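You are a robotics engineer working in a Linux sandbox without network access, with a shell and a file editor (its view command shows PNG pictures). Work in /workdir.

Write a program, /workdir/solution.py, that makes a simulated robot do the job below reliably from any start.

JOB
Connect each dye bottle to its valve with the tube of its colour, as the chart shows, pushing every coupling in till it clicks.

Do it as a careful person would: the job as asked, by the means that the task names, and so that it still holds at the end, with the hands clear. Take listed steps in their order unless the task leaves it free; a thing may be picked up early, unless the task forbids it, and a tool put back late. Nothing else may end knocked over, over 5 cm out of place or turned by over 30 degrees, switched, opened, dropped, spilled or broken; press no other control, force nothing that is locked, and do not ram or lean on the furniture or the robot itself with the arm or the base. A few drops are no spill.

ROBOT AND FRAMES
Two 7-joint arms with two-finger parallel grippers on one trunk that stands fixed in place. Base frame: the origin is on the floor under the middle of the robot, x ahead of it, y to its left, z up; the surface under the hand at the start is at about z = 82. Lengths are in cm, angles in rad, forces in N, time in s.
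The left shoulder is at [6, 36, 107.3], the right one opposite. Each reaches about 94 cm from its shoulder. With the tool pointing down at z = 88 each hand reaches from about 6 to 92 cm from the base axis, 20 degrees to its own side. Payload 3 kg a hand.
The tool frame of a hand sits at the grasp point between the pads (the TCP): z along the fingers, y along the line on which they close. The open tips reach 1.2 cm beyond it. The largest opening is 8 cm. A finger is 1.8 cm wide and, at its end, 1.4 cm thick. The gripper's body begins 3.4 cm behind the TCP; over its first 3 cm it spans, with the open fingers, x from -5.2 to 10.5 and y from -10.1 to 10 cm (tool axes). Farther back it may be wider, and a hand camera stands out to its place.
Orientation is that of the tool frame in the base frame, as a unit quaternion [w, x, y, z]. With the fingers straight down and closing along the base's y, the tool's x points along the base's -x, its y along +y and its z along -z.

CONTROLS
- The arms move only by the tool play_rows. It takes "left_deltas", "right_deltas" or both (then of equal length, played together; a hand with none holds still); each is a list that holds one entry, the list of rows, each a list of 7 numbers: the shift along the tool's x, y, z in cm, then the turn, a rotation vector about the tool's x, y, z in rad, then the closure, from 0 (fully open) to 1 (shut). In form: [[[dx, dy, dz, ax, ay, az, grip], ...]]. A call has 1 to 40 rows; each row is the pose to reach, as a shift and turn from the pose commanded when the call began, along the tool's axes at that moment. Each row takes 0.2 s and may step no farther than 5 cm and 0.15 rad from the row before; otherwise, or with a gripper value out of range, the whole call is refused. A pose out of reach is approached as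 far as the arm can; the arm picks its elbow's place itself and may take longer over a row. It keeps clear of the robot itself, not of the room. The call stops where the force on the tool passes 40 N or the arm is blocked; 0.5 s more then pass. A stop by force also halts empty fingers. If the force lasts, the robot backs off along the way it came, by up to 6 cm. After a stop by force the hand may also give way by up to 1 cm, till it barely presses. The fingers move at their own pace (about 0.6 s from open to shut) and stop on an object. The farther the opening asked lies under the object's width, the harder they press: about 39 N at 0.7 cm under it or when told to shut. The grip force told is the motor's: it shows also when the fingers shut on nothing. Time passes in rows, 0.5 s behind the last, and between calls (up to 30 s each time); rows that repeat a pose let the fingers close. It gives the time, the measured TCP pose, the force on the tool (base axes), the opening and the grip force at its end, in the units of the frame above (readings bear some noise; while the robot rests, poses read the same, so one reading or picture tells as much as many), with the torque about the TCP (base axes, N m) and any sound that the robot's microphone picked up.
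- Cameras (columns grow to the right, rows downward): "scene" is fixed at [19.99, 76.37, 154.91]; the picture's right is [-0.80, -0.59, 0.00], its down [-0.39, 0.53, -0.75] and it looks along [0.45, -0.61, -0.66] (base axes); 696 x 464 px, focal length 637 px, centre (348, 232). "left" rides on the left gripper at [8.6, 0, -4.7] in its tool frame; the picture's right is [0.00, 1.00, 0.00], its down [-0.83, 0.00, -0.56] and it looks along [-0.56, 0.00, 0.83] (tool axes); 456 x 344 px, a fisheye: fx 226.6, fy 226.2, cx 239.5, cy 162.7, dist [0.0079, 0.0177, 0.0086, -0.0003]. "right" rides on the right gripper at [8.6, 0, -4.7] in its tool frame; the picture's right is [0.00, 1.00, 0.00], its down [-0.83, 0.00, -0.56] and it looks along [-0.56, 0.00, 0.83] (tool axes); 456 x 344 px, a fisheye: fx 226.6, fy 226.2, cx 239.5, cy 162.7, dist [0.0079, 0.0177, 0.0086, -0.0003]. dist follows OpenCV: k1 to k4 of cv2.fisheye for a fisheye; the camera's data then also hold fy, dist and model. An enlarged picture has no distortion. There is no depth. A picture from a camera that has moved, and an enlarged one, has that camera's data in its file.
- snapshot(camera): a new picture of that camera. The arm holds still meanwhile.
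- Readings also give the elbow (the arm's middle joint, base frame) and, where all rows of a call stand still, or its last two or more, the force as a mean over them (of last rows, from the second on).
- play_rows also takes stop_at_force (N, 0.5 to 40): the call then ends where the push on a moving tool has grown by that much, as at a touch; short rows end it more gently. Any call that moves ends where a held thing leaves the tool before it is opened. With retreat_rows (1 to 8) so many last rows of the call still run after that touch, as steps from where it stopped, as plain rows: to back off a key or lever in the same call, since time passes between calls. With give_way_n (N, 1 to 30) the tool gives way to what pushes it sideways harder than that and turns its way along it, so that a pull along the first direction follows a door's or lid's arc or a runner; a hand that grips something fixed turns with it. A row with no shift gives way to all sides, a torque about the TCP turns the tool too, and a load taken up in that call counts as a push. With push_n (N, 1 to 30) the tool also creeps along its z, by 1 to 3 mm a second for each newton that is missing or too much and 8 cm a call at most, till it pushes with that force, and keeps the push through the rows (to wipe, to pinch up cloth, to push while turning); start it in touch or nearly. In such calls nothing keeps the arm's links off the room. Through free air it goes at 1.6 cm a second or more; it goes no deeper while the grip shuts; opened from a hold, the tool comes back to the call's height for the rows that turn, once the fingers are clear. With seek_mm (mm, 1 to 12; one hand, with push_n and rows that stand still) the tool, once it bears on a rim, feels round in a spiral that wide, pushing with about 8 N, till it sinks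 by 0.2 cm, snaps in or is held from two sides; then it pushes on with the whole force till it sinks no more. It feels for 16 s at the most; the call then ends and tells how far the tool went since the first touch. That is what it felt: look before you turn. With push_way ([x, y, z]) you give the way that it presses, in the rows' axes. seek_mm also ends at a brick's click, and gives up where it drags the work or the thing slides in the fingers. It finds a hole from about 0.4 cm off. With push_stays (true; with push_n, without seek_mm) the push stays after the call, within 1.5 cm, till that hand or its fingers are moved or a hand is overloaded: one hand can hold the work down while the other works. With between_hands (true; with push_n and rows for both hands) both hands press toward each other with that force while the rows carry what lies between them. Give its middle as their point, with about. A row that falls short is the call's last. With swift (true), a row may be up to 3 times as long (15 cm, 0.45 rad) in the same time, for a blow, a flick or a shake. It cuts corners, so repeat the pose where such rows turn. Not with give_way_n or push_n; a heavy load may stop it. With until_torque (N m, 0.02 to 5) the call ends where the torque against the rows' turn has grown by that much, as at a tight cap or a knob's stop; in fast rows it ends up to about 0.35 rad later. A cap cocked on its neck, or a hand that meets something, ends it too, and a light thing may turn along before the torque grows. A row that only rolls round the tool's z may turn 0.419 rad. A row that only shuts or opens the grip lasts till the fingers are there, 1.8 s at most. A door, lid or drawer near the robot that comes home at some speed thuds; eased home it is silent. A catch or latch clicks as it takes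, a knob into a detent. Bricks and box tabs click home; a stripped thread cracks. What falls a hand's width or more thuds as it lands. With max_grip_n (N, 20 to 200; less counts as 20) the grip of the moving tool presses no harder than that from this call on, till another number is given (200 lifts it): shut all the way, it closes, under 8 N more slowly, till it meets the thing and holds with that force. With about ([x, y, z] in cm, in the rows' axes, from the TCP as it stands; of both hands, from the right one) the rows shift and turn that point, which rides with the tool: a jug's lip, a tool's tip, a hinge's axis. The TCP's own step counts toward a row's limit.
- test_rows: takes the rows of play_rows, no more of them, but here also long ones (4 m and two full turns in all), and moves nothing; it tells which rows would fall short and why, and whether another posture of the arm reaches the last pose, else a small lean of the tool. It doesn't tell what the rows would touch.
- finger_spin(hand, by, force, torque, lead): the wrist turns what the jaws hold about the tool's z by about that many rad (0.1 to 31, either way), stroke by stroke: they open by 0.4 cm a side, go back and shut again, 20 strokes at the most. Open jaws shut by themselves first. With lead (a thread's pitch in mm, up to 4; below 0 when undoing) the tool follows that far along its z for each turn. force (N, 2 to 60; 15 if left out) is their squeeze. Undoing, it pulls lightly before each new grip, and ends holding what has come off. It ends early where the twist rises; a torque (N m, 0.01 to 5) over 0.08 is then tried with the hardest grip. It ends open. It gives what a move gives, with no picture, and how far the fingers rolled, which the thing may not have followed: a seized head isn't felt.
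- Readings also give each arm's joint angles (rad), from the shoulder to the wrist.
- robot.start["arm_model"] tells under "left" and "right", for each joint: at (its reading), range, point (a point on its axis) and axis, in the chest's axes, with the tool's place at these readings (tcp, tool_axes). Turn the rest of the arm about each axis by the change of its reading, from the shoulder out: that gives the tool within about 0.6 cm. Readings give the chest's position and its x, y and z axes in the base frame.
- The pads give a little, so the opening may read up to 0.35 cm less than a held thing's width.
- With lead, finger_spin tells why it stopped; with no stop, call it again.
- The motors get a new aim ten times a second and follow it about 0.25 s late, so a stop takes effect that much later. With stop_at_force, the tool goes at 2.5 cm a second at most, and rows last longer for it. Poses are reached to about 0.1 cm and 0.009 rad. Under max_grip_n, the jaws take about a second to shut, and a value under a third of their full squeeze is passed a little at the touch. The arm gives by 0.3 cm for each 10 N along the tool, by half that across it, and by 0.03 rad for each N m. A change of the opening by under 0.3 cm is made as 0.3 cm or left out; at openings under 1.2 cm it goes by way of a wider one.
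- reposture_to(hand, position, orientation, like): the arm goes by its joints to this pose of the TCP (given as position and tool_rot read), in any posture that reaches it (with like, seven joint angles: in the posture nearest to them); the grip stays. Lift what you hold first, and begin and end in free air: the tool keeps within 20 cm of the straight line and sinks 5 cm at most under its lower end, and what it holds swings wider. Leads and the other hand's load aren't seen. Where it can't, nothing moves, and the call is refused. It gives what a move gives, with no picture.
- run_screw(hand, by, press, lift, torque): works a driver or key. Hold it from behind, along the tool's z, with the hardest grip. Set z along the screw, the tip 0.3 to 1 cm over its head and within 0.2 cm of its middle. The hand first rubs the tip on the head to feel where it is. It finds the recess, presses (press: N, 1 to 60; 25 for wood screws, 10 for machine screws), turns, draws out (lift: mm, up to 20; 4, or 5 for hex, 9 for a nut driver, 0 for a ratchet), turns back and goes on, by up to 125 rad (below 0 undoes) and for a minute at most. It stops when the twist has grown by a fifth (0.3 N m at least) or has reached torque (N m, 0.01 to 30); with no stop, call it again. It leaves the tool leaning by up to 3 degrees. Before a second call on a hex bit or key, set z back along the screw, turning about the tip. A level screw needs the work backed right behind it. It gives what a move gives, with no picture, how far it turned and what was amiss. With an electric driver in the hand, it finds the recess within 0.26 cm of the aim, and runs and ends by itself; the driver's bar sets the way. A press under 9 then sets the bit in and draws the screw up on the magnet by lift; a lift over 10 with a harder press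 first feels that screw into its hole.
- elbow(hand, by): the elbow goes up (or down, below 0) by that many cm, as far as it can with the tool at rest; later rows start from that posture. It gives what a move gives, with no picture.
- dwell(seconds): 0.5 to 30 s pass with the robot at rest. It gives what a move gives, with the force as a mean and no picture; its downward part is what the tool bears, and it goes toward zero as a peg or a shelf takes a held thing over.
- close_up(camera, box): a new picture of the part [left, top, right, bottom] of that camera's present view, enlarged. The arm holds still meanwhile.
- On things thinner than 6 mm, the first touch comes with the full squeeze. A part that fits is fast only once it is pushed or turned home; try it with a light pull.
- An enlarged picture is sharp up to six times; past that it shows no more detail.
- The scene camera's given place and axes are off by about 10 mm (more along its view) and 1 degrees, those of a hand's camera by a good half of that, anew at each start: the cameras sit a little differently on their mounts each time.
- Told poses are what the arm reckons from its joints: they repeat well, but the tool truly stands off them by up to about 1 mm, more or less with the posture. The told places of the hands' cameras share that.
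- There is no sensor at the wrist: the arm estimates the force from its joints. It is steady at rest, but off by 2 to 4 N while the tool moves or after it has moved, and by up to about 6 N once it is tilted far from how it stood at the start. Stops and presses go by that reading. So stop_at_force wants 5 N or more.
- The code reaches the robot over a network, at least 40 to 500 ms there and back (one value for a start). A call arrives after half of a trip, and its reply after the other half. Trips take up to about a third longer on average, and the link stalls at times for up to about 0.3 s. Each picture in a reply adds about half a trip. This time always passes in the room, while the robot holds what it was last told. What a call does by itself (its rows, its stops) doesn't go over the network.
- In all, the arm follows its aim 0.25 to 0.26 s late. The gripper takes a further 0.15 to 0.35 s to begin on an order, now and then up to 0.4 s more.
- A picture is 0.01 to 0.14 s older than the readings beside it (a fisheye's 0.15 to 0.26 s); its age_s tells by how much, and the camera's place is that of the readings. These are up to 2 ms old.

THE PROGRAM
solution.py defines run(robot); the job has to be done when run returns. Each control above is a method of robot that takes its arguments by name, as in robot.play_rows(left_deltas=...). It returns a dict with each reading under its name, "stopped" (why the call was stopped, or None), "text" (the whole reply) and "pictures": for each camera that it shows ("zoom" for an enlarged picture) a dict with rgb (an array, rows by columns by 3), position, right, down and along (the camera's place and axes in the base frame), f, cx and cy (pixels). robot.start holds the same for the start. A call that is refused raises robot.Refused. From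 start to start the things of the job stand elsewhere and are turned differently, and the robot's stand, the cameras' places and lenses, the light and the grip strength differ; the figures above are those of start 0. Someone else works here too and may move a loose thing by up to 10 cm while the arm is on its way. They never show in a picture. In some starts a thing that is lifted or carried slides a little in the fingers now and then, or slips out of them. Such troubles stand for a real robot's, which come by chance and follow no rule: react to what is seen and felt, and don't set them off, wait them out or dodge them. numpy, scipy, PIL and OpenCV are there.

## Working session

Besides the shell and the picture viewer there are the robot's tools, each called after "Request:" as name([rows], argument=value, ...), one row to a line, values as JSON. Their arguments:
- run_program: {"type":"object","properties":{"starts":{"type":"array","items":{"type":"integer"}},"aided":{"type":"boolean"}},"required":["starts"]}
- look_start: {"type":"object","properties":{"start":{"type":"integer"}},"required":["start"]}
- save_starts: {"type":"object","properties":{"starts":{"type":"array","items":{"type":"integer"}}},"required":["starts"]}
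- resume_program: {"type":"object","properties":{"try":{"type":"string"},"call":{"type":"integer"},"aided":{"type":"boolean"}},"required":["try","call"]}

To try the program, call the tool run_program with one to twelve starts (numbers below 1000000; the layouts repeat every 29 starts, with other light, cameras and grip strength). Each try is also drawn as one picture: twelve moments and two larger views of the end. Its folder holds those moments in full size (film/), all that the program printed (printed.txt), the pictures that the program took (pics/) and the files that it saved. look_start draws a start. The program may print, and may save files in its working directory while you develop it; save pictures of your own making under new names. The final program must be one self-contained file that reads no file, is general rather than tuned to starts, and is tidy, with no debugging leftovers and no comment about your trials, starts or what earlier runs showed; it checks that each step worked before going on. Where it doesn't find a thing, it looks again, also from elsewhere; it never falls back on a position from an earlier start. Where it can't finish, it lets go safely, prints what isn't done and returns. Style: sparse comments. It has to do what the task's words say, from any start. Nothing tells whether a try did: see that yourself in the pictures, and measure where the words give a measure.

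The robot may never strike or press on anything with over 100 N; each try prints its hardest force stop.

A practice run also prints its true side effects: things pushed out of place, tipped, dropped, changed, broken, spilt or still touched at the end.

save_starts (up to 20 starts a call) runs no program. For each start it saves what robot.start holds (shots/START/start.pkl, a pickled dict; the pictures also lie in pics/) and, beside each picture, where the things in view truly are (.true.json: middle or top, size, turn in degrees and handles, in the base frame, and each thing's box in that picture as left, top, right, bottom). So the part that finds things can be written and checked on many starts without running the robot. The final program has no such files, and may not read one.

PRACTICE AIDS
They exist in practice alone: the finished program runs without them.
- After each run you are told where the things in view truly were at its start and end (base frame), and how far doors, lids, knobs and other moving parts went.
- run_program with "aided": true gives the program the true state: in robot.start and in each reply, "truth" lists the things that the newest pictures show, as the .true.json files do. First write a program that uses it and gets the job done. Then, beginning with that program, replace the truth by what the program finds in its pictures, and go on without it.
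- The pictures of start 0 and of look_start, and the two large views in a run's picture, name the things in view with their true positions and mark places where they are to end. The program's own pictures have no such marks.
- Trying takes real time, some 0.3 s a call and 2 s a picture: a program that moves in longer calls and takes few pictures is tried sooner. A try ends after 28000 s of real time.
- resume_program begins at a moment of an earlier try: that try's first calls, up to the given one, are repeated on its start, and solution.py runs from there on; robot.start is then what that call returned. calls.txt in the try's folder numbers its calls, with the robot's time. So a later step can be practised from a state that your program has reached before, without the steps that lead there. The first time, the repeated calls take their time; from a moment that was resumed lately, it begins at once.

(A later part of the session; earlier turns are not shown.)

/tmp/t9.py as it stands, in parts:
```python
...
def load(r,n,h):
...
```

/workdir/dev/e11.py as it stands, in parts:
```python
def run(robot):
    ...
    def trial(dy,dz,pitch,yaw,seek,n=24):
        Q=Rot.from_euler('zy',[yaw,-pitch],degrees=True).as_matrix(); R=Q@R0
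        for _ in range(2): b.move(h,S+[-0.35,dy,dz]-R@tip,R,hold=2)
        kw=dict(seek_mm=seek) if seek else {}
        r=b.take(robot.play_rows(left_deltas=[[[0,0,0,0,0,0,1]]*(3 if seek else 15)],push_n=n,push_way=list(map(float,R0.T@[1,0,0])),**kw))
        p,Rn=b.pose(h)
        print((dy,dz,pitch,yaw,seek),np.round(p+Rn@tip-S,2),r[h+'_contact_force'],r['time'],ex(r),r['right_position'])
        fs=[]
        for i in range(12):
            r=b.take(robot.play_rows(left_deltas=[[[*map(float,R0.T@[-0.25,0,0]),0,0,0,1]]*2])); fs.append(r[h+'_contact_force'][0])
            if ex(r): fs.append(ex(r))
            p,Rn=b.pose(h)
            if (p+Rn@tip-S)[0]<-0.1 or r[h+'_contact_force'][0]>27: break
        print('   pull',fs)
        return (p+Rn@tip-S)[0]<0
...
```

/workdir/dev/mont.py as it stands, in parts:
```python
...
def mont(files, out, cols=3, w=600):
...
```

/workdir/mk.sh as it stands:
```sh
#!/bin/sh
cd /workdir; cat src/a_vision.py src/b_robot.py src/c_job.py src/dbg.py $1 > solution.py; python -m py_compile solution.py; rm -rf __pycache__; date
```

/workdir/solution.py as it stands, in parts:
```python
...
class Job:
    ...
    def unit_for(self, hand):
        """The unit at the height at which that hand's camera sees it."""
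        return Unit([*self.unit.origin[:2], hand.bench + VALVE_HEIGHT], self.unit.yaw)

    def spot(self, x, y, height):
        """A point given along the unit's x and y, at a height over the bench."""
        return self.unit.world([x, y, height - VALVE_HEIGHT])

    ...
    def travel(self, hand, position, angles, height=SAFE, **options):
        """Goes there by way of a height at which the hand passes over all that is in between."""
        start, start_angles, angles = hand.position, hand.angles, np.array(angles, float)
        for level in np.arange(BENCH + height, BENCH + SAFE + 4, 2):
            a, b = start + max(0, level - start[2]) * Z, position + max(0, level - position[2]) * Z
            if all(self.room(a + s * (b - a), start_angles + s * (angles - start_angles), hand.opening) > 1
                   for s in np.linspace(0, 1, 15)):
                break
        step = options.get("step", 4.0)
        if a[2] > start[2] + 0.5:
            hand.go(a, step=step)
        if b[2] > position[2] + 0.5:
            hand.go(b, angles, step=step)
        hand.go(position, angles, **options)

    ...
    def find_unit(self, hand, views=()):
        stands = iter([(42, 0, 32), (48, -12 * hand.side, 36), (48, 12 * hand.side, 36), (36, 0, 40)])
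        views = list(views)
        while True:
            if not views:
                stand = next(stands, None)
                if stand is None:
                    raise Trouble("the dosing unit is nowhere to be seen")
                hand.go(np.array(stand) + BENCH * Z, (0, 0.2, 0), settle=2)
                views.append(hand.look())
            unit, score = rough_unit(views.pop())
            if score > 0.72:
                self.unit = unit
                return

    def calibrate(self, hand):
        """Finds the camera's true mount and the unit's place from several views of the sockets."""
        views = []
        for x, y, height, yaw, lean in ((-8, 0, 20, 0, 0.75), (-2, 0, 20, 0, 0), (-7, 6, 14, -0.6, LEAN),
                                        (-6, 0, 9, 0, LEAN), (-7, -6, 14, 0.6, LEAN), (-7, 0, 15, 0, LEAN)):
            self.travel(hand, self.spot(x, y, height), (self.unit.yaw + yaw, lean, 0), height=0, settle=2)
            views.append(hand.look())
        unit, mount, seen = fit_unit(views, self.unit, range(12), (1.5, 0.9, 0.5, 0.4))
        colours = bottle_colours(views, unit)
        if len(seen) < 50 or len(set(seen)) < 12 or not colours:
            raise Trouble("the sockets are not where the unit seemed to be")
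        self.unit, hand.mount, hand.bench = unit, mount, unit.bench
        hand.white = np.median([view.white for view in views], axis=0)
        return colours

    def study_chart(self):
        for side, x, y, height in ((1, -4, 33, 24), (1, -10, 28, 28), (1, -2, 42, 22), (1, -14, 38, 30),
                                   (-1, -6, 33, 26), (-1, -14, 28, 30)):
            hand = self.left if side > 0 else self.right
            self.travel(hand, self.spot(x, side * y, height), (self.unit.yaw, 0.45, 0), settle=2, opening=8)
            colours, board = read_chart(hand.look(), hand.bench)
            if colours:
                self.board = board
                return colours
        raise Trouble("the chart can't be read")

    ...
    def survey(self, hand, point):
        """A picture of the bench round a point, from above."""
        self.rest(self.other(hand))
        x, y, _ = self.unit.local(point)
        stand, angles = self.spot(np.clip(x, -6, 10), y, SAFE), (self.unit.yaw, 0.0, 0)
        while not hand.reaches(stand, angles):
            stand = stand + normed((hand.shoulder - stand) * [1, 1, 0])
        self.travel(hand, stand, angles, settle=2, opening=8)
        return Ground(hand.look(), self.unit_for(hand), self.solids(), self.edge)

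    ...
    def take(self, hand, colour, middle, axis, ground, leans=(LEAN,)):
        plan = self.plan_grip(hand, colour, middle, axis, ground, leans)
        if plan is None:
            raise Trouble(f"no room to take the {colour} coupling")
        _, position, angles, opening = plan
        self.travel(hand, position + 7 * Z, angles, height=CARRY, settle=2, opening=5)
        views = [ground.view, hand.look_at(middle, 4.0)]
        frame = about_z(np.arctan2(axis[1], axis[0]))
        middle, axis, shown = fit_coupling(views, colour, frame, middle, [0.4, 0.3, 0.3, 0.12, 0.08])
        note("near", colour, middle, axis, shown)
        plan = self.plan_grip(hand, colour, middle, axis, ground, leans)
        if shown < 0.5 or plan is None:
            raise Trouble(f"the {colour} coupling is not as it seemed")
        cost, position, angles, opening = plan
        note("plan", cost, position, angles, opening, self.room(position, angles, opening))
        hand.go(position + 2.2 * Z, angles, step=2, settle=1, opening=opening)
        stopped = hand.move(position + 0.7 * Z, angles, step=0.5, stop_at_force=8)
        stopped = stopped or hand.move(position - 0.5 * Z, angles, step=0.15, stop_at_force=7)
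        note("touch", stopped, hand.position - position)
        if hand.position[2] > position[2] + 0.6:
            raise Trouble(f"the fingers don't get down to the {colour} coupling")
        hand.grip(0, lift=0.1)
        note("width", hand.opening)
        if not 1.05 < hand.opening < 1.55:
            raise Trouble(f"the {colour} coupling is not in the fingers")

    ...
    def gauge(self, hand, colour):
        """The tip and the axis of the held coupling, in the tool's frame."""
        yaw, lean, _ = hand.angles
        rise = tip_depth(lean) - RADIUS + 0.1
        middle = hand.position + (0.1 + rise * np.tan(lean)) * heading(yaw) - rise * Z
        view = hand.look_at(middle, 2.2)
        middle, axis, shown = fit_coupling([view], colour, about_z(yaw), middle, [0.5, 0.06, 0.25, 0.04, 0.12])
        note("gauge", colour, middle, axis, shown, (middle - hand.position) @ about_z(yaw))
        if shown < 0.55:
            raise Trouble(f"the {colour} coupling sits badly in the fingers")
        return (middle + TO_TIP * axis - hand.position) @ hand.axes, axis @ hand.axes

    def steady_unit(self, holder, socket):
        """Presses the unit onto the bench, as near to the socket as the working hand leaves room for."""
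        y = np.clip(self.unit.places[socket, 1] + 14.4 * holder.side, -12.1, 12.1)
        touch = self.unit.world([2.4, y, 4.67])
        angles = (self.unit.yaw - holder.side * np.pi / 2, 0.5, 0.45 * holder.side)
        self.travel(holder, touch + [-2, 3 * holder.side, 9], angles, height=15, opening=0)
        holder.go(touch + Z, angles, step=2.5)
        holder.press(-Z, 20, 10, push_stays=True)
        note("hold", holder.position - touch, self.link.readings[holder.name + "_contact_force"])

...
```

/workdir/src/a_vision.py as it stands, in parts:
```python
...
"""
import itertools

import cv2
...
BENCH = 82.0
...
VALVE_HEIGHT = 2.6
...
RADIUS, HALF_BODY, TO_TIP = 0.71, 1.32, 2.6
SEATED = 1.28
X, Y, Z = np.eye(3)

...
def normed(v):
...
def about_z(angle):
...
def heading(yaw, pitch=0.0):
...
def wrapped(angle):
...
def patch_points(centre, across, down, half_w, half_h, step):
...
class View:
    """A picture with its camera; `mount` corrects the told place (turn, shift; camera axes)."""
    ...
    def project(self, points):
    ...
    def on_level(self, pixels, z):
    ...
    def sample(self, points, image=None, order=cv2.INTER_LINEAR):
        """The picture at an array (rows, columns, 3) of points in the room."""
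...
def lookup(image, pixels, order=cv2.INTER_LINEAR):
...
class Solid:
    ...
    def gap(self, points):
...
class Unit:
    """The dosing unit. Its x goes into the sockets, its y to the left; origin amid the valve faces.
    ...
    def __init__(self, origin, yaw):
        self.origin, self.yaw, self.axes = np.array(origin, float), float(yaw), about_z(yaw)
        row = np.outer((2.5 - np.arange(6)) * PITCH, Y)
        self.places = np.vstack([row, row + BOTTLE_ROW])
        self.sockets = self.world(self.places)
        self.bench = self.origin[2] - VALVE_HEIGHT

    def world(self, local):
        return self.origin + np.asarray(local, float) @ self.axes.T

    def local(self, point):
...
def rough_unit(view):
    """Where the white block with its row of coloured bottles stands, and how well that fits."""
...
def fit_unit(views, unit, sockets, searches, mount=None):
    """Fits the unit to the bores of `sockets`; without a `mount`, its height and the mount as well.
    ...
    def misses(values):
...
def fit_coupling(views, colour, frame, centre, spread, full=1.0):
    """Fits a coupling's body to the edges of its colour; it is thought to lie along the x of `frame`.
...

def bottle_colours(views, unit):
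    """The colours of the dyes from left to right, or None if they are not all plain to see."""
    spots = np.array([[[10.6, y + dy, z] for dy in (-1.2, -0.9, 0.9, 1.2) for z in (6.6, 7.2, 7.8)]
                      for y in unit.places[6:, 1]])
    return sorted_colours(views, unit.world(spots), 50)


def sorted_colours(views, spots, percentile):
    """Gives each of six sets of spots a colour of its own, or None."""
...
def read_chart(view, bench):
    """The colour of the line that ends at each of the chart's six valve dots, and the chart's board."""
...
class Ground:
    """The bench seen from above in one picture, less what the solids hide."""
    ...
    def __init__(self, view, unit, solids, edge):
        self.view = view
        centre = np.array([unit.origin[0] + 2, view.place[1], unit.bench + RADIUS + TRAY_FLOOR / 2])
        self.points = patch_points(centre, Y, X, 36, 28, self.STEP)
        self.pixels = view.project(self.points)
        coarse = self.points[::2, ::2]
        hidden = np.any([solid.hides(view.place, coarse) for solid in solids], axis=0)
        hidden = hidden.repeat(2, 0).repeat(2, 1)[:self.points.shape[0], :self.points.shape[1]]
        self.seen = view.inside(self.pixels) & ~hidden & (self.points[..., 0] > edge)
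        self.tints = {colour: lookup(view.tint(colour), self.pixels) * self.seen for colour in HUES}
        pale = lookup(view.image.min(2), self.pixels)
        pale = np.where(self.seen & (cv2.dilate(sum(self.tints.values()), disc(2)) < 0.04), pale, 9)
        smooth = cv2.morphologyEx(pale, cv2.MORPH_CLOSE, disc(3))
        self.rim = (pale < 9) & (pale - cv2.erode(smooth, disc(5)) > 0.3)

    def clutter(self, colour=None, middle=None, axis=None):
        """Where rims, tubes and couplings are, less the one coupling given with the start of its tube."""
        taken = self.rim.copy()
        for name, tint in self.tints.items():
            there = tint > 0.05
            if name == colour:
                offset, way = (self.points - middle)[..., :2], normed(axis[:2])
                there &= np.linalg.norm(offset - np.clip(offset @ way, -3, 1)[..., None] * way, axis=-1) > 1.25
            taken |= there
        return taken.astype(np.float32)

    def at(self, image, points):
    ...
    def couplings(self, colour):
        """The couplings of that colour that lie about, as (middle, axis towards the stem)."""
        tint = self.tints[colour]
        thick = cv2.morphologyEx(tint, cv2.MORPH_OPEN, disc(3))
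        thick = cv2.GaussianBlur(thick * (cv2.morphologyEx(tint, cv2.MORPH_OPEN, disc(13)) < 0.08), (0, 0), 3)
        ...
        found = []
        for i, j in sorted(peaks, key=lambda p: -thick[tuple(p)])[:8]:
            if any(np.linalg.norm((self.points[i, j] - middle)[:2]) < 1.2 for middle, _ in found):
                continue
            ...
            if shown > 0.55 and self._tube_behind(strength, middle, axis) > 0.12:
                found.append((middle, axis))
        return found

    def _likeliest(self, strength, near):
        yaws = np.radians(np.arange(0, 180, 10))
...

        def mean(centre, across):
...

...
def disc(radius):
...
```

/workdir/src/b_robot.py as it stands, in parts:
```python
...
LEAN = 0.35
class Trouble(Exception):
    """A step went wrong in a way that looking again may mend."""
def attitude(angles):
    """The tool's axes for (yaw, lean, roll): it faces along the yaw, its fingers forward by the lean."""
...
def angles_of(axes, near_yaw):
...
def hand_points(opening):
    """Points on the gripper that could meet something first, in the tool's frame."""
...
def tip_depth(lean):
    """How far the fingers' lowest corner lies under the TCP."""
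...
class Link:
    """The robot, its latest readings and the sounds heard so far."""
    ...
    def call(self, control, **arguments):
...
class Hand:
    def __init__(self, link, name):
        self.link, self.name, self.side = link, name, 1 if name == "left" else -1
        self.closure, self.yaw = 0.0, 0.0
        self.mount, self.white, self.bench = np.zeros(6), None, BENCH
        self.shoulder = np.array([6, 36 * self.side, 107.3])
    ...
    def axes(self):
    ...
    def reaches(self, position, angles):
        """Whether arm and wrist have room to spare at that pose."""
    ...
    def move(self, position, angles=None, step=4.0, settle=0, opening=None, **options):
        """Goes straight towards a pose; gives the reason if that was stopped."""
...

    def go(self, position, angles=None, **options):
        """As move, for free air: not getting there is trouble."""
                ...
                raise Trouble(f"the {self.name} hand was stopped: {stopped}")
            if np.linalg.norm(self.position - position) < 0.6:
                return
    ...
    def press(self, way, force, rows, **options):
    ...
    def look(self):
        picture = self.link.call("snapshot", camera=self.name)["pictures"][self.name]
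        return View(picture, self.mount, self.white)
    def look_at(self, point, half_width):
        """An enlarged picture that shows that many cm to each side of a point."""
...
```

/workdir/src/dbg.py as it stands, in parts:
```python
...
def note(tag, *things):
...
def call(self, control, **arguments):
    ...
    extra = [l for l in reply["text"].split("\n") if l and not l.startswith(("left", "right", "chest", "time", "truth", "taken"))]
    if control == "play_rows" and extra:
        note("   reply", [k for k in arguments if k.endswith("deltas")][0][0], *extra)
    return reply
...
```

View /workdir/pics/m.png

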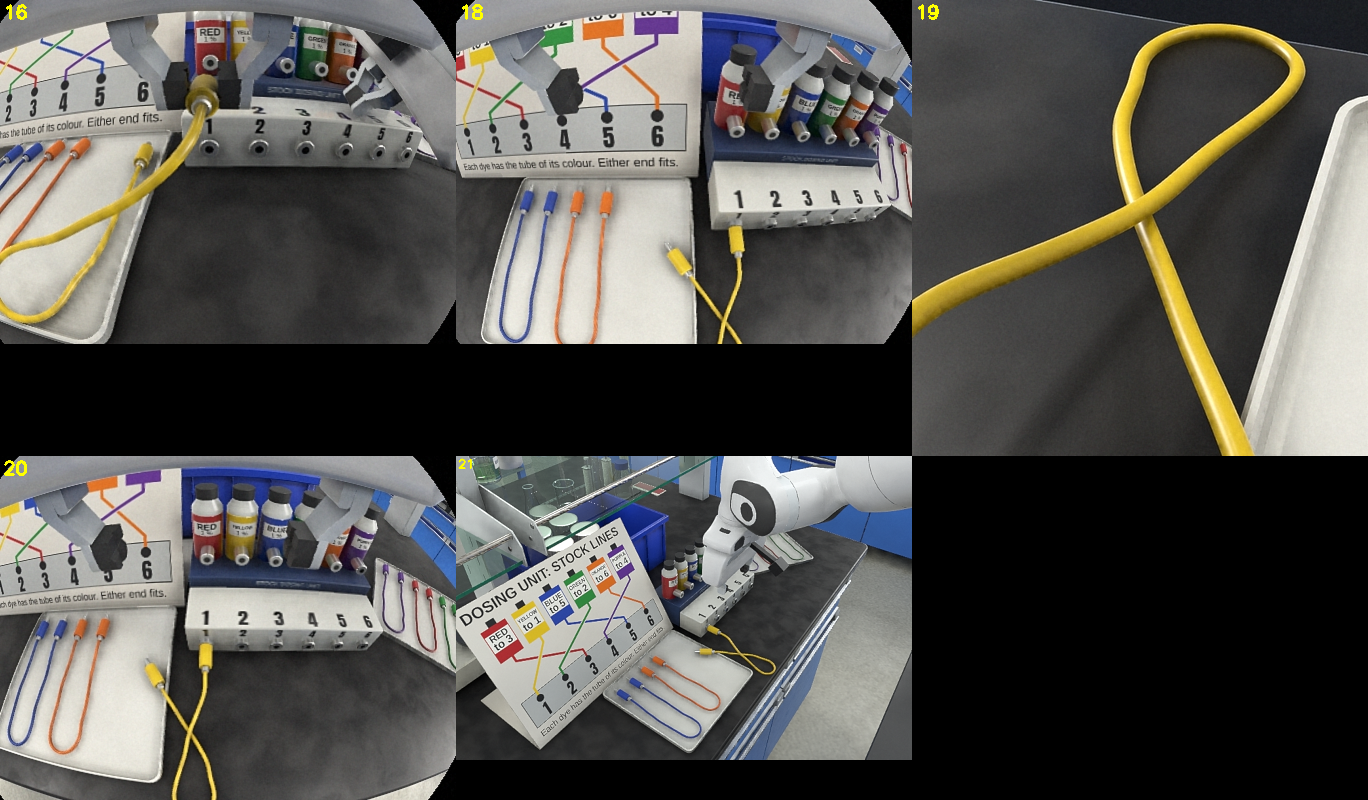

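```bash
cd /workdir && cp -r src src_019 && python - <<'E'
s=open('src/a_vision.py').read()
s=s.replace('''def bottle_colours(views, unit):
    """The colours of the dyes from left to right, or None if they are not all plain to see."""
    spots = np.array([[[10.6, y + dy, z] for dy in (-1.2, -0.9, 0.9, 1.2) for z in (6.6, 7.2, 7.8)]
                      for y in unit.places[6:, 1]])
    return sorted_colours(views, unit.world(spots), 50)


''','''def tinted(view, spots, colours):
    """Whether each set of spots shows its colour."""
    return np.array([np.median(view.sample(row[None], view.tint(colour))) > 0.07
                     for row, colour in zip(spots, colours)])


''')
s=s.replace('''        self.bench = self.origin[2] - VALVE_HEIGHT
''','''        self.bench = self.origin[2] - VALVE_HEIGHT
        self.dyes = self.world([[[10.6, y + dy, z] for dy in (-1.2, -0.9, 0.9, 1.2) for z in (6.6, 7.2, 7.8)]
                                for y in row[:, 1]])
''')
s=s.replace('''        self.rim = (pale < 9) & (pale - cv2.erode(smooth, disc(5)) > 0.3)
''','''        self.rim = ((pale < 9) & (pale - cv2.erode(smooth, disc(5)) > 0.3)).astype(np.uint8)
        lines = cv2.HoughLinesP(cv2.erode(self.rim, disc(1)), 1, np.pi / 360, 30, minLineLength=50, maxLineGap=35)
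        for line in [] if lines is None else lines.reshape(-1, 2, 2).tolist():
            cv2.line(self.rim, *map(tuple, line), 1, 2)
''')
s=s.replace('''        """Where rims, tubes and couplings are, less the one coupling given with the start of its tube."""
        taken = self.rim.copy()
        for name, tint in self.tints.items():
            there = tint > 0.05
            if name == colour:
                offset, way = (self.points - middle)[..., :2], normed(axis[:2])
                there &= np.linalg.norm(offset - np.clip(offset @ way, -3, 1)[..., None] * way, axis=-1) > 1.25
            taken |= there
        return taken.astype(np.float32)
''','''        """How much lies in the fingers' way, less that colour: all of it, or the stretch at `middle`."""
        taken = 2.0 * self.rim
        for name, tint in self.tints.items():
            there = tint > 0.07
            if name == colour and middle is None:
                continue
            if name == colour:
                offset, way = (self.points - middle)[..., :2], normed(axis[:2])
                there &= np.linalg.norm(offset - np.clip(offset @ way, -3, 1)[..., None] * way, axis=-1) > 1.25
            taken = np.maximum(taken, there)
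        return taken.astype(np.float32)
''')
s=s.replace("def clutter(self, colour=None, middle=None, axis=None)","def clutter(self, colour, middle=None, axis=None)")
s=s.replace('''lie about, as (middle, axis towards the stem)."""''','''lie about, as (middle, axis towards the stem, share shown)."""''')
s=s.replace("< 1.2 for middle, _ in found)","< 1.2 for middle, *_ in found)").replace("found.append((middle, axis))","found.append((middle, axis, shown))")
s=s.replace('''    def _likeliest(''','''    def stretches(self, colour):
        """Points along the tube of that colour, as (point, direction up to its sign)."""
        tint, found = cv2.GaussianBlur(self.tints[colour], (0, 0), 1.5), []
        yaws = np.radians(np.arange(0, 180, 10))
        along = np.linspace(-1.2, 1.2, 9)[:, None] * heading(yaws)[:, None]
        ridge = (tint > 0.06) & (tint > 2 * cv2.morphologyEx(tint, cv2.MORPH_OPEN, disc(4)))
        while ridge.any():
            cell = np.unravel_index((tint * ridge).argmax(), tint.shape)
            point = self.points[cell]
            ridge &= np.linalg.norm(self.points - point, axis=-1) > 1.5
            line = self.at(tint, point + along).min(1)
            if line.max() > 0.5 * tint[cell]:
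                low = self.view.on_level(self.view.project(point), point[2] - RADIUS + TUBE)
                found.append((low, heading(yaws[line.argmax()])))
        return found

    def _likeliest(''')
s=s.replace("SEATED = 1.28\n","TUBE, SEATED = 0.25, 1.28\n")
open('src/a_vision.py','w').write(s)

s=open('src/b_robot.py').read()
s=s.replace("self.closure, self.yaw = 0.0, 0.0\n","self.closure, self.yaw, self.taken_at = 0.0, 0.0, None\n")
open('src/b_robot.py','w').write(s)
E
cat > src/c_job.py <<'E'


SAFE, CARRY, HOIST = 20.0, 12.0, 37.0
OPENING = 3.2
FRONT_EDGE = 18.0
SETBACK = 0.3
SLACK = 25.0

# Where to take hold: on a coupling's body, or on its tube with the coupling `ahead` cm farther on.
Target = collections.namedtuple("Target", "colour middle axis ahead")
Grip = collections.namedtuple("Grip", "cost position angles opening")


class Job:
    def __init__(self, robot):
        self.link = Link(robot)
        self.left, self.right = self.hands = Hand(self.link, "left"), Hand(self.link, "right")
        self.unit = self.board = self.edge = None
        self.wanted, self.plugged = [], set()
        self.hints, self.misses, self.lost = {}, [], False

    def other(self, hand):
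        return self.right if hand is self.left else self.left

    def worker(self, socket):
        return self.left if socket % 6 < 3 else self.right

    def solids(self):
        return (self.unit.solids(self.plugged) if self.unit else []) + ([self.board] if self.board else [])

    def unit_for(self, hand):
        """The unit at the height at which that hand's camera sees it."""
        return Unit([*self.unit.origin[:2], hand.bench + VALVE_HEIGHT], self.unit.yaw)

    def spot(self, x, y, height):
        """A point given along the unit's x and y, at a height over the bench."""
        return self.unit.world([x, y, height - VALVE_HEIGHT])

    def anchor(self, colour):
        """Where the tube of that colour is plugged in, or None."""
        return next((self.unit.sockets[s] - 3.5 * X for s in self.plugged if self.wanted[s] == colour), None)

    def room(self, position, angles, opening=OPENING):
        points = position + hand_points(opening) @ attitude(angles).T
        return min((solid.gap(points).min() for solid in self.solids()), default=np.inf)

    # Getting about

    def travel(self, hand, position, angles, height=SAFE, **options):
        """Goes there by way of a height at which the hand passes over all that is in between."""
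        start, start_angles, angles = hand.position, hand.angles, np.array(angles, float)
        for level in np.arange(BENCH + height, BENCH + SAFE + 4, 2):
            a, b = start + max(0, level - start[2]) * Z, position + max(0, level - position[2]) * Z
            if all(self.room(a + s * (b - a), start_angles + s * (angles - start_angles), hand.opening) > 1
                   for s in np.linspace(0, 1, 15)):
                break
        step = options.get("step", 4.0)
        if a[2] > start[2] + 0.5:
            hand.go(a, step=step, within=4)
        if b[2] > position[2] + 0.5:
            hand.go(b, angles, step=step, within=4)
        hand.go(position, angles, **options)

    def rest(self, hand):
        home = np.array([34, 46 * hand.side, BENCH + 26])
        if np.linalg.norm(hand.position - home) > 1:
            self.travel(hand, home, (0, LEAN, 0), height=15)

    # Learning the scene

    def find_unit(self, hand, views=()):
        stands = iter([(42, 0, 32), (48, -12 * hand.side, 36), (48, 12 * hand.side, 36), (36, 0, 40)])
        views = list(views)
        while True:
            if not views:
                stand = next(stands, None)
                if stand is None:
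                    raise Trouble("the dosing unit is nowhere to be seen")
                self.travel(hand, np.array(stand) + BENCH * Z, (0, 0.2, 0), settle=2, opening=8)
                views.append(hand.look())
            unit, score = rough_unit(views.pop())
            note("rough", unit and unit.origin, score)
            if score > (0.6 if self.plugged else 0.72):
                self.unit = unit
                return

    def calibrate(self, hand):
        """Finds the camera's true mount and the unit's place from several views of the sockets."""
        views = []
        for x, y, height, yaw, lean in ((-8, 0, 20, 0, 0.75), (-2, 0, 20, 0, 0), (-7, 6, 14, -0.6, LEAN),
                                        (-6, 0, 9, 0, LEAN), (-7, -6, 14, 0.6, LEAN), (-7, 0, 15, 0, LEAN)):
            self.travel(hand, self.spot(x, y, height), (self.unit.yaw + yaw, lean, 0), height=0, settle=2)
            views.append(hand.look())
        unit, mount, seen = fit_unit(views, self.unit, range(12), (1.5, 0.9, 0.5, 0.4))
        colours = sorted_colours(views, unit.dyes, 50)
        if len(seen) < 50 or len(set(seen)) < 12 or not colours:
            raise Trouble("the sockets are not where the unit seemed to be")
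        self.unit, hand.mount, hand.bench = unit, mount, unit.bench
        hand.white = np.median([view.white for view in views], axis=0)
        return colours

    def study_chart(self):
        for side, x, y, height in ((1, -4, 33, 24), (1, -10, 28, 28), (1, -2, 42, 22), (1, -14, 38, 30),
                                   (-1, -6, 33, 26), (-1, -14, 28, 30)):
            hand = self.left if side > 0 else self.right
            self.travel(hand, self.spot(x, side * y, height), (self.unit.yaw, 0.45, 0), settle=2, opening=8)
            colours, board = read_chart(hand.look(), hand.bench)
            if colours:
                self.board = board
                return colours
        raise Trouble("the chart can't be read")

    def learn_scene(self):
        first = [self.right.first[0]] if self.unit is None else []
        self.rest(self.left)
        self.find_unit(self.right, first)
        self.calibrate(self.right)
        self.rest(self.right)
        bottles = self.calibrate(self.left)
        self.wanted = self.study_chart() + bottles
        self.edge = self.unit.origin[0] - FRONT_EDGE

    def track_unit(self, hand, searches=(1.3, 0.4)):
        """Fits the unit to its free sockets; the dyes tell that these are the sockets meant."""
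        view, free = hand.look(), [s for s in range(12) if s not in self.plugged]
        unit, _, seen = fit_unit([view], self.unit_for(hand), free, searches, hand.mount)
        dyes = tinted(view, unit.dyes, self.wanted[6:]).sum()
        note("track", unit.origin - self.unit.origin, np.degrees(unit.yaw), seen, len(free), dyes)
        self.lost = dyes < 3 or len(seen) < min(3, len(free) - 2)
        if self.lost:
            raise Trouble("the unit is not where it was")
        self.unit = unit

    def refind_unit(self):
        self.rest(self.left)
        self.find_unit(self.right)
        self.travel(self.right, self.spot(-8, 0, 14), (self.unit.yaw, LEAN, 0), settle=2)
        self.track_unit(self.right, (1.8, 0.8, 0.4))

    def survey(self, hand, point, height=SAFE):
        """A picture of the bench round a point, from above."""
        self.rest(self.other(hand))
        x, y, _ = self.unit.local(point)
        stand, angles = self.spot(np.clip(x - 3, -7, 8), y, height), (self.unit.yaw, 0.0, 0)
        while not hand.reaches(stand, angles):
            stand = stand + normed((hand.shoulder - stand) * [1, 1, 0])
        self.travel(hand, stand, angles, settle=2, opening=8)
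        ground = Ground(hand.look(), self.unit_for(hand), self.solids(), self.edge)
        for colour, tint in ground.tints.items():
            if (tint > 0.15).sum() > 300:
                self.hints.setdefault(colour, np.median(ground.points[tint > 0.15], axis=0) + 6 * X)
        note("survey", hand.name, self.unit.local(hand.position), tinted(ground.view, self.unit.dyes, self.wanted[6:]).sum())
        return ground

    # Choosing a hold

    def plan_grip(self, hand, target, ground):
        """The cheapest way for that hand to take a target, or None."""
        colour, middle, axis, ahead = target
        clutter, grips = ground.clutter(colour, middle, axis), []
        radius = TUBE if ahead else RADIUS
        skews = np.radians([0, 30, -30] if ahead else [0, 12, -12, 24, -24, 36, -36, 48, -48, 60, -60])
        for skew, play in itertools.product(skews, (1.6, 0.8)):
            yaw = wrapped(np.arctan2(axis[1], axis[0]) + skew + 0.8 * hand.side) - 0.8 * hand.side
            span = min(2 * radius + 1.8 * abs(np.sin(skew)), 3.0) / max(np.cos(skew), 0.85)
            angles, opening = np.array([yaw, LEAN, 0]), span + play + 0.6 * bool(ahead)
            rise = tip_depth(LEAN) - radius
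            position = middle - (SETBACK + rise * np.tan(LEAN)) * heading(yaw) + rise * Z
            if not (hand.reaches(position, angles) and hand.reaches(position + 7 * Z, angles)):
                continue
            room = self.room(position, angles, opening)
            if room > 0.35:
                swept = patch_points(middle - SETBACK * heading(yaw), heading(yaw), heading(yaw + np.pi / 2),
                                     1.2, opening / 2 + 1.5, ground.STEP)
                cost = (skew ** 2 + 0.5 * max(0, 1.2 - room) + 0.05 * (play < 1)
                        + 1.5 * ground.at(clutter, swept).sum() * ground.STEP ** 2)
                grips.append(Grip(cost, position, angles, opening))
        return min(grips, key=lambda grip: grip.cost, default=None)

    def missed(self, target):
        """What earlier failures at that place add to a target's cost."""
        return 2.5 * sum(miss.colour == target.colour and np.linalg.norm((miss.middle - target.middle)[:2]) < 1.5
                         for miss in self.misses)

    def best_hold(self, targets, ground, hands, workers):
        """The cheapest of (cost, target) for any of the hands, as (cost, hand, target, ground), or None."""
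        holds = [(cost + grip.cost + self.missed(target) + 1.8 * (hand not in workers and not target.ahead),
                  hand, target, ground)
                 for cost, target in targets for hand in hands if (grip := self.plan_grip(hand, target, ground))]
        return min(holds, key=lambda hold: hold[0], default=None)

    def hold_on_end(self, colour, ground, hands, workers):
        """The best hold on a free coupling in view, or else on the tube just behind it."""
        ends = [(6 * max(0, 0.85 - shown), Target(colour, middle, axis, 0))
                for middle, axis, shown in ground.couplings(colour)]
        for c, e in ends: note("seen", colour, e.middle, e.axis, self.unit.local(e.middle), c, [g and round(g.cost, 2) for h in self.hands for g in [self.plan_grip(h, e, ground)]])
        hold = self.best_hold(ends, ground, hands, workers)
        if hold and hold[0] < 2.5:
            return hold
        behind = []
        for (doubt, end), (point, way) in itertools.product(ends, ground.stretches(colour)):
            ahead = np.linalg.norm(end.middle - point)
            if 3.5 < ahead < 13 and (end.middle - point) @ end.axis > 0.6 * ahead:
                way = way * np.sign(way @ (end.middle - point))
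                behind.append((2.2 + 2 * doubt + 0.06 * ahead, Target(colour, point, way, ahead)))
        holds = [hold, self.best_hold(behind, ground, hands, workers)]
        return min(filter(None, holds), key=lambda hold: hold[0], default=None)

    def hold_on_tube(self, colour, ground, hands):
        """The best hold on a tube whose end is out of sight: far from where it is plugged in."""
        anchor, targets = self.anchor(colour), []
        for point, way in ground.stretches(colour):
            far = 0 if anchor is None else np.linalg.norm(point - anchor)
            if anchor is None or far > 7:
                targets += [(-0.1 * far, Target(colour, point, sign * way, 8)) for sign in (1, -1)]
        return self.best_hold(targets, ground, hands, hands)

    def choose_hold(self, colour, workers):
        """Looks for the tube, first where it is thought to be, and gives (hand, target, ground)."""
        places = [self.spot(*place, 0) for place in ((0, 25), (4, -28), (-6, 0), (0, 42), (10, -44))]
        places.sort(key=lambda place: np.linalg.norm(place - self.hints.get(colour, workers[0].shoulder)))
        holds, grounds = [], []
        for place in ([self.hints[colour]] if colour in self.hints else []) + places:
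            near = self.left if place[1] > 0 else self.right
            hand = next((h for h in workers if h.reaches(place * [1, 1, 0] + (BENCH + 3) * Z, (0, LEAN, 0))), near)
            ground = self.survey(hand, place)
            hold = self.hold_on_end(colour, ground, self.hands, workers)
            if hold and hold[1] is not hand:
                hand, ground = hold[1], self.survey(hold[1], hold[2].middle)
                hold = self.hold_on_end(colour, ground, [hand], workers)
            if hold and hold[0] < 4.5:
                return hold[1:]
            holds.append(hold)
            grounds.append((ground, hand))
        for ground, hand in grounds:
            hold = self.hold_on_tube(colour, ground, [hand])
            holds.append(hold and (hold[0] + 7, *hold[1:]))
        if not any(holds):
            raise Trouble(f"no end of the {colour} tube is to be had")
        return min(filter(None, holds), key=lambda hold: hold[0])[1:]

    def clear_spot(self, hand, colour, takers, towards, tether):
        """The emptiest place where the takers can get at a coupling, near `towards`."""
        y = np.clip(self.unit.local(towards)[1], -10, 10)
        ground = self.survey(hand, self.spot(-6, y, 0), height=25)
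        clutter = np.maximum(ground.clutter(colour), ~ground.seen)
        crowding = cv2.GaussianBlur(clutter, (0, 0), sigmaX=2.8 / ground.STEP, sigmaY=2.2 / ground.STEP)
        angles, spots = (self.unit.yaw, LEAN, 0), []
        for x, y in itertools.product(np.arange(-10, 7, 2), np.arange(-34, 35, 1.5)):
            point = self.spot(x, y, 1.7)
            taut = 0 if tether is None else max(0, np.linalg.norm(point - tether) - SLACK)
            if all(taker.reaches(point + 2 * normed(point - taker.shoulder) + 4 * Z, angles) for taker in takers):
                cost = (10 * ground.at(crowding, point[None])[0] + 0.3 * max(0, 3 - self.room(point, angles))
                        + 0.015 * np.linalg.norm(point - towards) + 0.05 * max(0, -7 - x) + 0.5 * taut)
                spots.append((cost, point))
        if not spots:
            raise Trouble(f"there is no place to lay the {colour} tube")
        note("spot", self.unit.local(min(spots, key=lambda spot: spot[0])[1]), min(spots, key=lambda spot: spot[0])[0])
        return min(spots, key=lambda spot: spot[0])[1]

    # Handling a tube

    def take(self, hand, target, ground):
        colour, grip = target.colour, self.plan_grip(hand, target, ground)
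        self.misses.append(target)
        self.hints[colour] = target.middle
        self.travel(hand, grip.position + 7 * Z, grip.angles, height=CARRY, settle=2, opening=5)
        if not target.ahead:
            frame = about_z(np.arctan2(target.axis[1], target.axis[0]))
            middle, axis, shown = fit_coupling([ground.view, hand.look_at(target.middle, 4.0)], colour, frame,
                                               target.middle, [0.4, 0.3, 0.3, 0.12, 0.08])
            note("near", colour, middle, axis, shown)
            grip = self.plan_grip(hand, Target(colour, middle, axis, 0), ground)
            if shown < 0.5 or grip is None:
                raise Trouble(f"the {colour} coupling is not as it seemed")
        cost, position, angles, opening = grip
        hand.go(position + 2.2 * Z, angles, step=2, settle=1, opening=opening)
        stopped = hand.move(position + 0.7 * Z, angles, step=0.5, stop_at_force=8)
        stopped = stopped or hand.move(position - (0.8 if target.ahead else 0.5) * Z, angles, step=0.15, stop_at_force=7)
        note("touch", hand.name, target.ahead, cost, angles, opening, bool(stopped), hand.position - position)
        if hand.position[2] > position[2] + 0.6:
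            raise Trouble(f"the fingers don't get down to the {colour} tube")
        hand.grip(0, lift=0.05 if target.ahead else 0.1)
        note("width", hand.opening)
        if not (0.12 < hand.opening < 0.65 if target.ahead else 1.05 < hand.opening < 1.5):
            raise Trouble(f"the {colour} tube is not in the fingers as it should be")
        self.misses.pop()
        hand.taken_at = hand.position, hand.angles

    def hoist(self, hand, over):
        """Lifts a loose tube clear of the others and lets it down again with the hand over that point."""
        x, y, _ = self.unit.local(hand.position)
        level = (self.unit.yaw, 0.7, 0)
        hand.go(hand.position + 14 * Z, step=2.5, within=8)
        hand.go(self.spot(min(x, -1), y, HOIST), level, step=2.5, within=15)
        x, y, _ = self.unit.local(over)
        hand.go(self.spot(x, y, HOIST), level, step=2, settle=5, within=15)
        note("top", self.unit.local(hand.position), self.unit.local(over), ends(self))
        hand.go(self.spot(x, y, CARRY), (self.unit.yaw, LEAN, 0), step=1.8, within=15)
        note("landed", self.unit.local(hand.position), ends(self))

    def lay(self, hand, point, angles, height=CARRY):
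        """Puts what the hand holds down on the bench or tray under that point."""
        above = np.array([*point[:2], hand.bench + tip_depth(LEAN) + 2.2])
        self.travel(hand, above, angles, height=height, step=2.5)
        hand.move(above - 2.1 * Z, step=0.35, stop_at_force=7)
        hand.taken_at = None
        hand.grip(OPENING)
        hand.go(hand.position + 8 * Z, within=4)
        note("laid", self.unit.local(point), ends(self))

    def gauge(self, hand, colour):
        """The tip and the axis of the held coupling, in the tool's frame."""
        frame, rise = hand.axes @ attitude((0, LEAN, 0)).T, tip_depth(LEAN) - RADIUS + 0.05
        middle = hand.position + frame @ [SETBACK + rise * np.tan(LEAN), 0, -rise]
        middle, axis, shown = fit_coupling([hand.look_at(middle, 2.2)], colour, frame, middle,
                                           [0.5, 0.06, 0.25, 0.04, 0.12], full=0.3)
        note("gauge", colour, middle, axis, shown, (middle - hand.position) @ frame, axis @ frame, hand.opening)
        if shown < 0.55 or not 1.0 < hand.opening < 1.55:
            raise Trouble(f"the {colour} coupling sits badly in the fingers")
        return (middle + TO_TIP * axis - hand.position) @ hand.axes, axis @ hand.axes

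    def steady_unit(self, holder, socket):
        """Presses the unit onto the bench, as near to the socket as the working hand leaves room for."""
        y = np.clip(self.unit.places[socket, 1] + 14.4 * holder.side, -12.1, 12.1)
        touch = self.unit.world([2.4, y, 4.67])
        angles = (self.unit.yaw - holder.side * np.pi / 2, 0.5, 0.45 * holder.side)
        self.travel(holder, touch + [-2, 3 * holder.side, 9], angles, height=15, opening=0)
        holder.go(touch + Z, angles, step=2.5)
        holder.press(-Z, 20, 10, push_stays=True)
        note("hold", holder.position - touch, self.link.readings[holder.name + "_contact_force"])

    def push_in(self, hand, socket):
        """One try at the socket; tells whether the coupling clicked."""
        colour, (_, y, _) = self.wanted[socket], self.unit.places[socket]
        hand.go(self.unit.world([-4.5, y, 9]), (self.unit.yaw, 0, 0), step=2, settle=2)
        tip, axis = self.gauge(hand, colour)
        unit = self.unit_for(hand)
        way, nominal = unit.axes[:, 0], attitude((unit.yaw, LEAN, 0))
        angles = angles_of(Rotation.align_vectors([way], [nominal @ axis])[0].as_matrix() @ nominal, unit.yaw)
        angles[1] = np.clip(angles[1], *((0.1, 0.47) if socket < 6 else (0.27, 0.7)))
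        mouth = unit.sockets[socket] - attitude(angles) @ tip
        hand.go(mouth - 1.8 * way, angles, step=1.5)
        hand.go(mouth - 0.5 * way, angles, step=0.5, settle=2)
        note("aim", angles, colour, hand.position, "socket", unit.sockets[socket])
        heard = len(self.link.sounds)

        def clicked():
            return any("snap" in sound for sound in self.link.sounds[heard:])

        hand.press(way, 22, 3, seek_mm=4)
        note("push", clicked(), (hand.position - mouth) @ unit.axes, colour, hand.position)
        if not clicked() and (hand.position - mouth) @ way > 0.7:
            hand.press(way, 29, 8)
            note("harder", clicked(), (hand.position - mouth) @ unit.axes, colour, hand.position)
        if not clicked():
            hand.go(mouth - 2.2 * way, angles, step=0.5)
        return clicked()

    def plug(self, hand, socket):
        holder, y = self.other(hand), self.unit.places[socket, 1]
        for attempt in range(3):
            self.travel(hand, self.unit.world([-6.5, y, 10]), (self.unit.yaw, LEAN, 0), height=CARRY, step=2.5, settle=2)
            if attempt == 0:
                self.track_unit(hand)
                self.steady_unit(holder, socket)
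            self.track_unit(hand)
            if self.push_in(hand, socket):
                self.plugged.add(socket)
                hand.taken_at = None
                hand.grip(2.4)
                hand.go(hand.position + [-1, 0, 8], step=2)
                self.withdraw(holder)
                return
        raise Trouble(f"the {self.wanted[socket]} coupling doesn't click home")

    def withdraw(self, holder):
        holder.go(holder.position + [-2, 3 * holder.side, 9], within=4)
        self.rest(holder)

    # The job as a whole

    def advance(self, sockets):
        """Plugs the tube into one of its sockets, or else lays its end where that can be done."""
        colour, workers = self.wanted[sockets[0]], [self.worker(s) for s in sockets]
        hand, target, ground = self.choose_hold(colour, workers)
        anchor = self.anchor(colour)
        socket = sockets[workers.index(hand)] if hand in workers and not target.ahead else None
        note("ADVANCE", colour, sockets, hand.name, socket, target.ahead)
        if socket is None:
            taker = hand if hand in workers else workers[0]
            spot = self.clear_spot(hand, colour, {hand, taker}, self.unit.sockets[sockets[workers.index(taker)]], anchor)
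            self.take(hand, target, ground)
            self.hints[colour] = spot
            if anchor is None and not target.ahead:
                self.hoist(hand, spot)
            self.lay(hand, spot - min(target.ahead, spot[0] - self.edge - 2) * X, (self.unit.yaw, LEAN, 0))
        elif anchor is None:
            second = next(s for s in range(12) if s != socket and self.wanted[s] == colour)
            spot = self.clear_spot(hand, colour, [self.worker(second)], self.unit.sockets[second],
                                   self.unit.sockets[socket] - 3.5 * X)
            own = ground.points[ground.tints[colour] > 0.15]
            side = np.sign(np.median((own - target.middle) @ np.cross(Z, target.axis)))
            note("side", side)
            self.take(hand, target, ground)
            self.hints[colour] = spot
            self.hoist(hand, spot - 8 * side * Y)
            self.plug(hand, socket)
        else:
            self.take(hand, target, ground)
            self.plug(hand, socket)
        note("ends", ends(self))

    def recover(self):
        """Puts down what a hand still holds and brings both hands clear."""
        for hand in sorted(self.hands, key=lambda hand: hand.taken_at is not None):
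            with contextlib.suppress(Trouble):
                if hand.taken_at is not None and hand.opening > 0.12:
                    self.lay(hand, *hand.taken_at)
            with contextlib.suppress(Trouble):
                hand.taken_at = None
                if hand.closure > 0.9 and hand.opening > 0.12:
                    hand.grip(hand.opening + 1.2)
                if hand.position[2] < BENCH + CARRY:
                    hand.go(hand.position + 9 * Z, step=2, within=4)
                self.rest(hand)

    def persist(self, step, done, tries):
        """Repeats a step till it is done, looking afresh after each trouble."""
        for _ in range(tries):
            if done():
                return
            try:
                if self.lost:
                    self.refind_unit()
                step()
            except Trouble as trouble:
                print(f"Trying again: {trouble}")
                note("TROUBLE", str(trouble), ends(self))
                self.recover()

    def rounds(self):
        """The sockets, tube by tube, so that no valve is plugged under the tube of the bottle above it."""
        valves, bottles, rounds, todo = self.wanted[:6], self.wanted[6:], [], set(range(6))
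        while todo:
            last = max(todo)
            column = valves.index(bottles[last])
            rounds.append([column])
            while column != last:
                todo.remove(column)
                rounds.append([valves.index(bottles[column]), 6 + column])
                column = rounds[-1][0]
            todo.remove(last)
            rounds.append([6 + last])
        return rounds

    def connect(self, sockets):
        def todo():
            return [s for s in sockets if s not in self.plugged]

        self.misses.clear()
        self.persist(lambda: self.advance(todo()), lambda: not todo(), 5 + 3 * len(sockets))


def run(robot):
    job = Job(robot)
    job.persist(job.learn_scene, lambda: job.wanted, 4)
    note("scene", job.unit.origin, job.left.bench, job.right.bench)
    for sockets in job.rounds():
        job.connect(sockets)
        note("ROUND", sockets, sorted(job.plugged), job.link.sounds)
        job.recover() if sockets == [11] else None
    job.survey(job.right, job.spot(-6, 0, 0))
    job.recover()
    job.link.call("snapshot", camera="scene")
    print(len(job.plugged), job.link.readings["time"])
E
python - <<'E'
s=open('/workdir/src/a_vision.py').read()
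s=s.replace("import itertools\n","import collections\nimport contextlib\nimport itertools\n")
open('/workdir/src/a_vision.py','w').write(s)
s=open('/workdir/src/b_robot.py').read()
s=s.replace("def go(self, position, angles=None, **options):","def go(self, position, angles=None, within=0.6, **options):").replace("- position) < 0.6:","- position) < within:")
open('/workdir/src/b_robot.py','w').write(s)
s=open('/workdir/src/dbg.py').read()
s+='''def ends(job):
    out = []
    for t in job.link.readings.get("truth", []):
        if t["name"].endswith("coupling") and job.unit is not None:
            p = job.unit.local(t["centre"])
            if min(np.linalg.norm(job.unit.places - [0.9, 0, 0] - p, axis=1)) > 0.6:
                out.append(f"{t['name'][:3]}({p[0]:.0f},{p[1]:.0f},{p[2] + 2.6:.1f},{(t.get('yaw', -90) + 180) % 180 - 90:.0f})")
    return " ".join(sorted(out))
'''
s=s.replace('''    if control == "play_rows" and extra:
''','''    extra = [e.split("; the commanded")[0] for e in extra if "changed by as much as was asked" not in e]
    if control == "play_rows" and extra:
''')
open('/workdir/src/dbg.py','w').write(s)
E
./mk.sh; python - <<'E'
import pickle
d=pickle.load(open('/workdir/runs/019_start0/p017.pkl','rb')); print([(t['name'],t['centre']) for t in d['truth']])
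E
```

```text
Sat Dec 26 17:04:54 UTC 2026
[('red tube', [65.5, -28.7, 82.8]), ('red coupling', [75.4, -32.5, 83.2]), ('red coupling', [73.4, -35.9, 83.2]), ('yellow tube', [46.0, 17.6, 83.9]), ('yellow coupling', [53.2, 12.4, 87.7]), ('yellow coupling', [57.0, 18.7, 83.2]), ('blue tube', [53.1, 37.5, 82.8]), ('blue coupling', [63.6, 39.5, 83.2]), ('blue coupling', [63.6, 35.5, 83.2]), ('green tube', [61.3, -35.5, 82.8]), ('green coupling', [71.3, -39.3, 83.2]), ('green coupling', [69.2, -42.7, 83.2]), ('orange tube', [53.1, 29.6, 82.8]), ('orange coupling', [63.6, 31.5, 83.2]), ('orange coupling', [63.6, 27.5, 83.2]), ('purple tube', [69.6, -21.9, 82.8])]
```

```bash
cd /workdir && cat > dev/off.py <<'E'
import sys,pickle,time,glob,re,ast,os,types
sys.path.insert(0,'/workdir/dev')
from mont import mont
exec(''.join(open(f'/workdir/src/{n}.py').read() for n in ('a_vision','b_robot','c_job')))
np.set_printoptions(suppress=True,linewidth=200,precision=2)
def note(*a): print(*a)
def ends(j): return ''
def pk(r,n): return pickle.load(open(f'/workdir/runs/{r}/p{n:03d}.pkl','rb'))
def job_of(r):
    """a Job calibrated from the run's first pictures"""
    f=f'/tmp/job_{r}.pkl'; st=int(r.split('start')[1])%29
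    j=Job(types.SimpleNamespace(start=pickle.load(open(f'/workdir/shots/{st}/start.pkl','rb'))))
    if os.path.exists(f): C=pickle.load(open(f,'rb'))
    else:
        C={}; pics={'left':[],'right':[]}; n=1
        while len(pics['left'])<7:
            (k,p),=pk(r,n)['pictures'].items(); pics[k].append(p); n+=1
        u=rough_unit(View(pics['right'][-6]))[0]
        for h,ps in (('right',pics['right'][-6:]),('left',pics['left'][:6])):
            vs=[View(p) for p in ps]; u,m,seen=fit_unit(vs,u,range(12),(1.5,.9,.5,.4)); C[h]=(m,u.bench,np.median([v.white for v in vs],axis=0))
        C['unit']=(u.origin,u.yaw); C['chart']=pics['left'][6]; pickle.dump(C,open(f,'wb'))
    j.unit=Unit(*C['unit'])
    for h in j.hands: h.mount,h.bench,h.white=C[h.name]
    c,j.board=read_chart(View(C['chart'],j.left.mount,j.left.white),j.left.bench); j.wanted=c+['red','yellow','blue','green','orange','purple']; j.edge=j.unit.origin[0]-FRONT_EDGE
    return j
def view_of(j,r,n,hand=None):
    d=pk(r,n); (k,p),=d['pictures'].items(); j.link.readings.update(d)
    h=min(j.hands,key=lambda h:np.linalg.norm(h.position-p['position'])); return View(p,h.mount,h.white),h
def ground_of(j,r,n):
    v,h=view_of(j,r,n); return Ground(v,j.unit_for(h),j.solids(),j.edge),h
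def draw(g,colour,extra=()):
    im=np.ascontiguousarray((np.clip(lookup(g.view.image,g.pixels),0,1.15)*220*(0.4+0.6*g.seen[...,None])).astype(np.uint8)[...,::-1])
    c=g.clutter(colour); im[(c>0)]=im[c>0]//2+np.array([100,0,100],np.uint8)
    cell=lambda q:tuple(np.round((q[1::-1]-g.points[0,0,1::-1])/g.STEP).astype(int).tolist())
    for p,a in g.stretches(colour): cv2.line(im,cell(p-.5*a),cell(p+.5*a),(0,0,0),1)
    for p,a,s in g.couplings(colour): cv2.arrowedLine(im,cell(p),cell(p+4*a),(255,255,0),1)
    for p in extra: cv2.circle(im,cell(p),5,(0,255,0),1)
    return np.ascontiguousarray(im[::-1,::-1])
E
cat > /tmp/t10.py <<'E'
exec(open('/workdir/dev/off.py').read())
ims=[]
for r,n,pl in (('019_start0',18,{0}),('019_start0',20,{0}),('019_start13',18,set()),('019_start2',14,set())):
    j=job_of(r); j.plugged=pl; g,h=ground_of(j,r,n); t=time.time()
    hold=j.hold_on_end('yellow',g,j.hands,[j.left]); print(hold[0],hold[1].name,hold[2],time.time()-t)
    t=time.time(); print(j.hold_on_tube('yellow',g,[h])[:3],time.time()-t)
    j.survey=lambda *a,**k:g; t=time.time(); s=j.clear_spot(h,'yellow',j.hands,j.unit.sockets[7],None); print(time.time()-t)
    ims.append(draw(g,'yellow',[s]))
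print(j.rounds())
mont(ims,'/workdir/pics/m.png',2,640)
E
python /tmp/t10.py
```

```text
seen yellow [56.34 18.7  83.07] [ 0.84  0.55 -0.02] [-2.79 16.72 -1.49] 0 [np.float64(1.16), np.float64(1.16)]
1.16227556478872 left Target(colour='yellow', middle=array([56.34, 18.7 , 83.07]), axis=array([ 0.84,  0.55, -0.02]), ahead=0) 0.3000049591064453Traceback (most recent call last):
  File "/tmp/t10.py", line 6, in <module>
    t=time.time(); print(j.hold_on_tube('yellow',g,[h])[:3],time.time()-t)
                         ~~~~~~~~~~~~~~~~~~~~~~~~~~~~~~^^^^
TypeError: 'NoneType' object is not subscriptable
```

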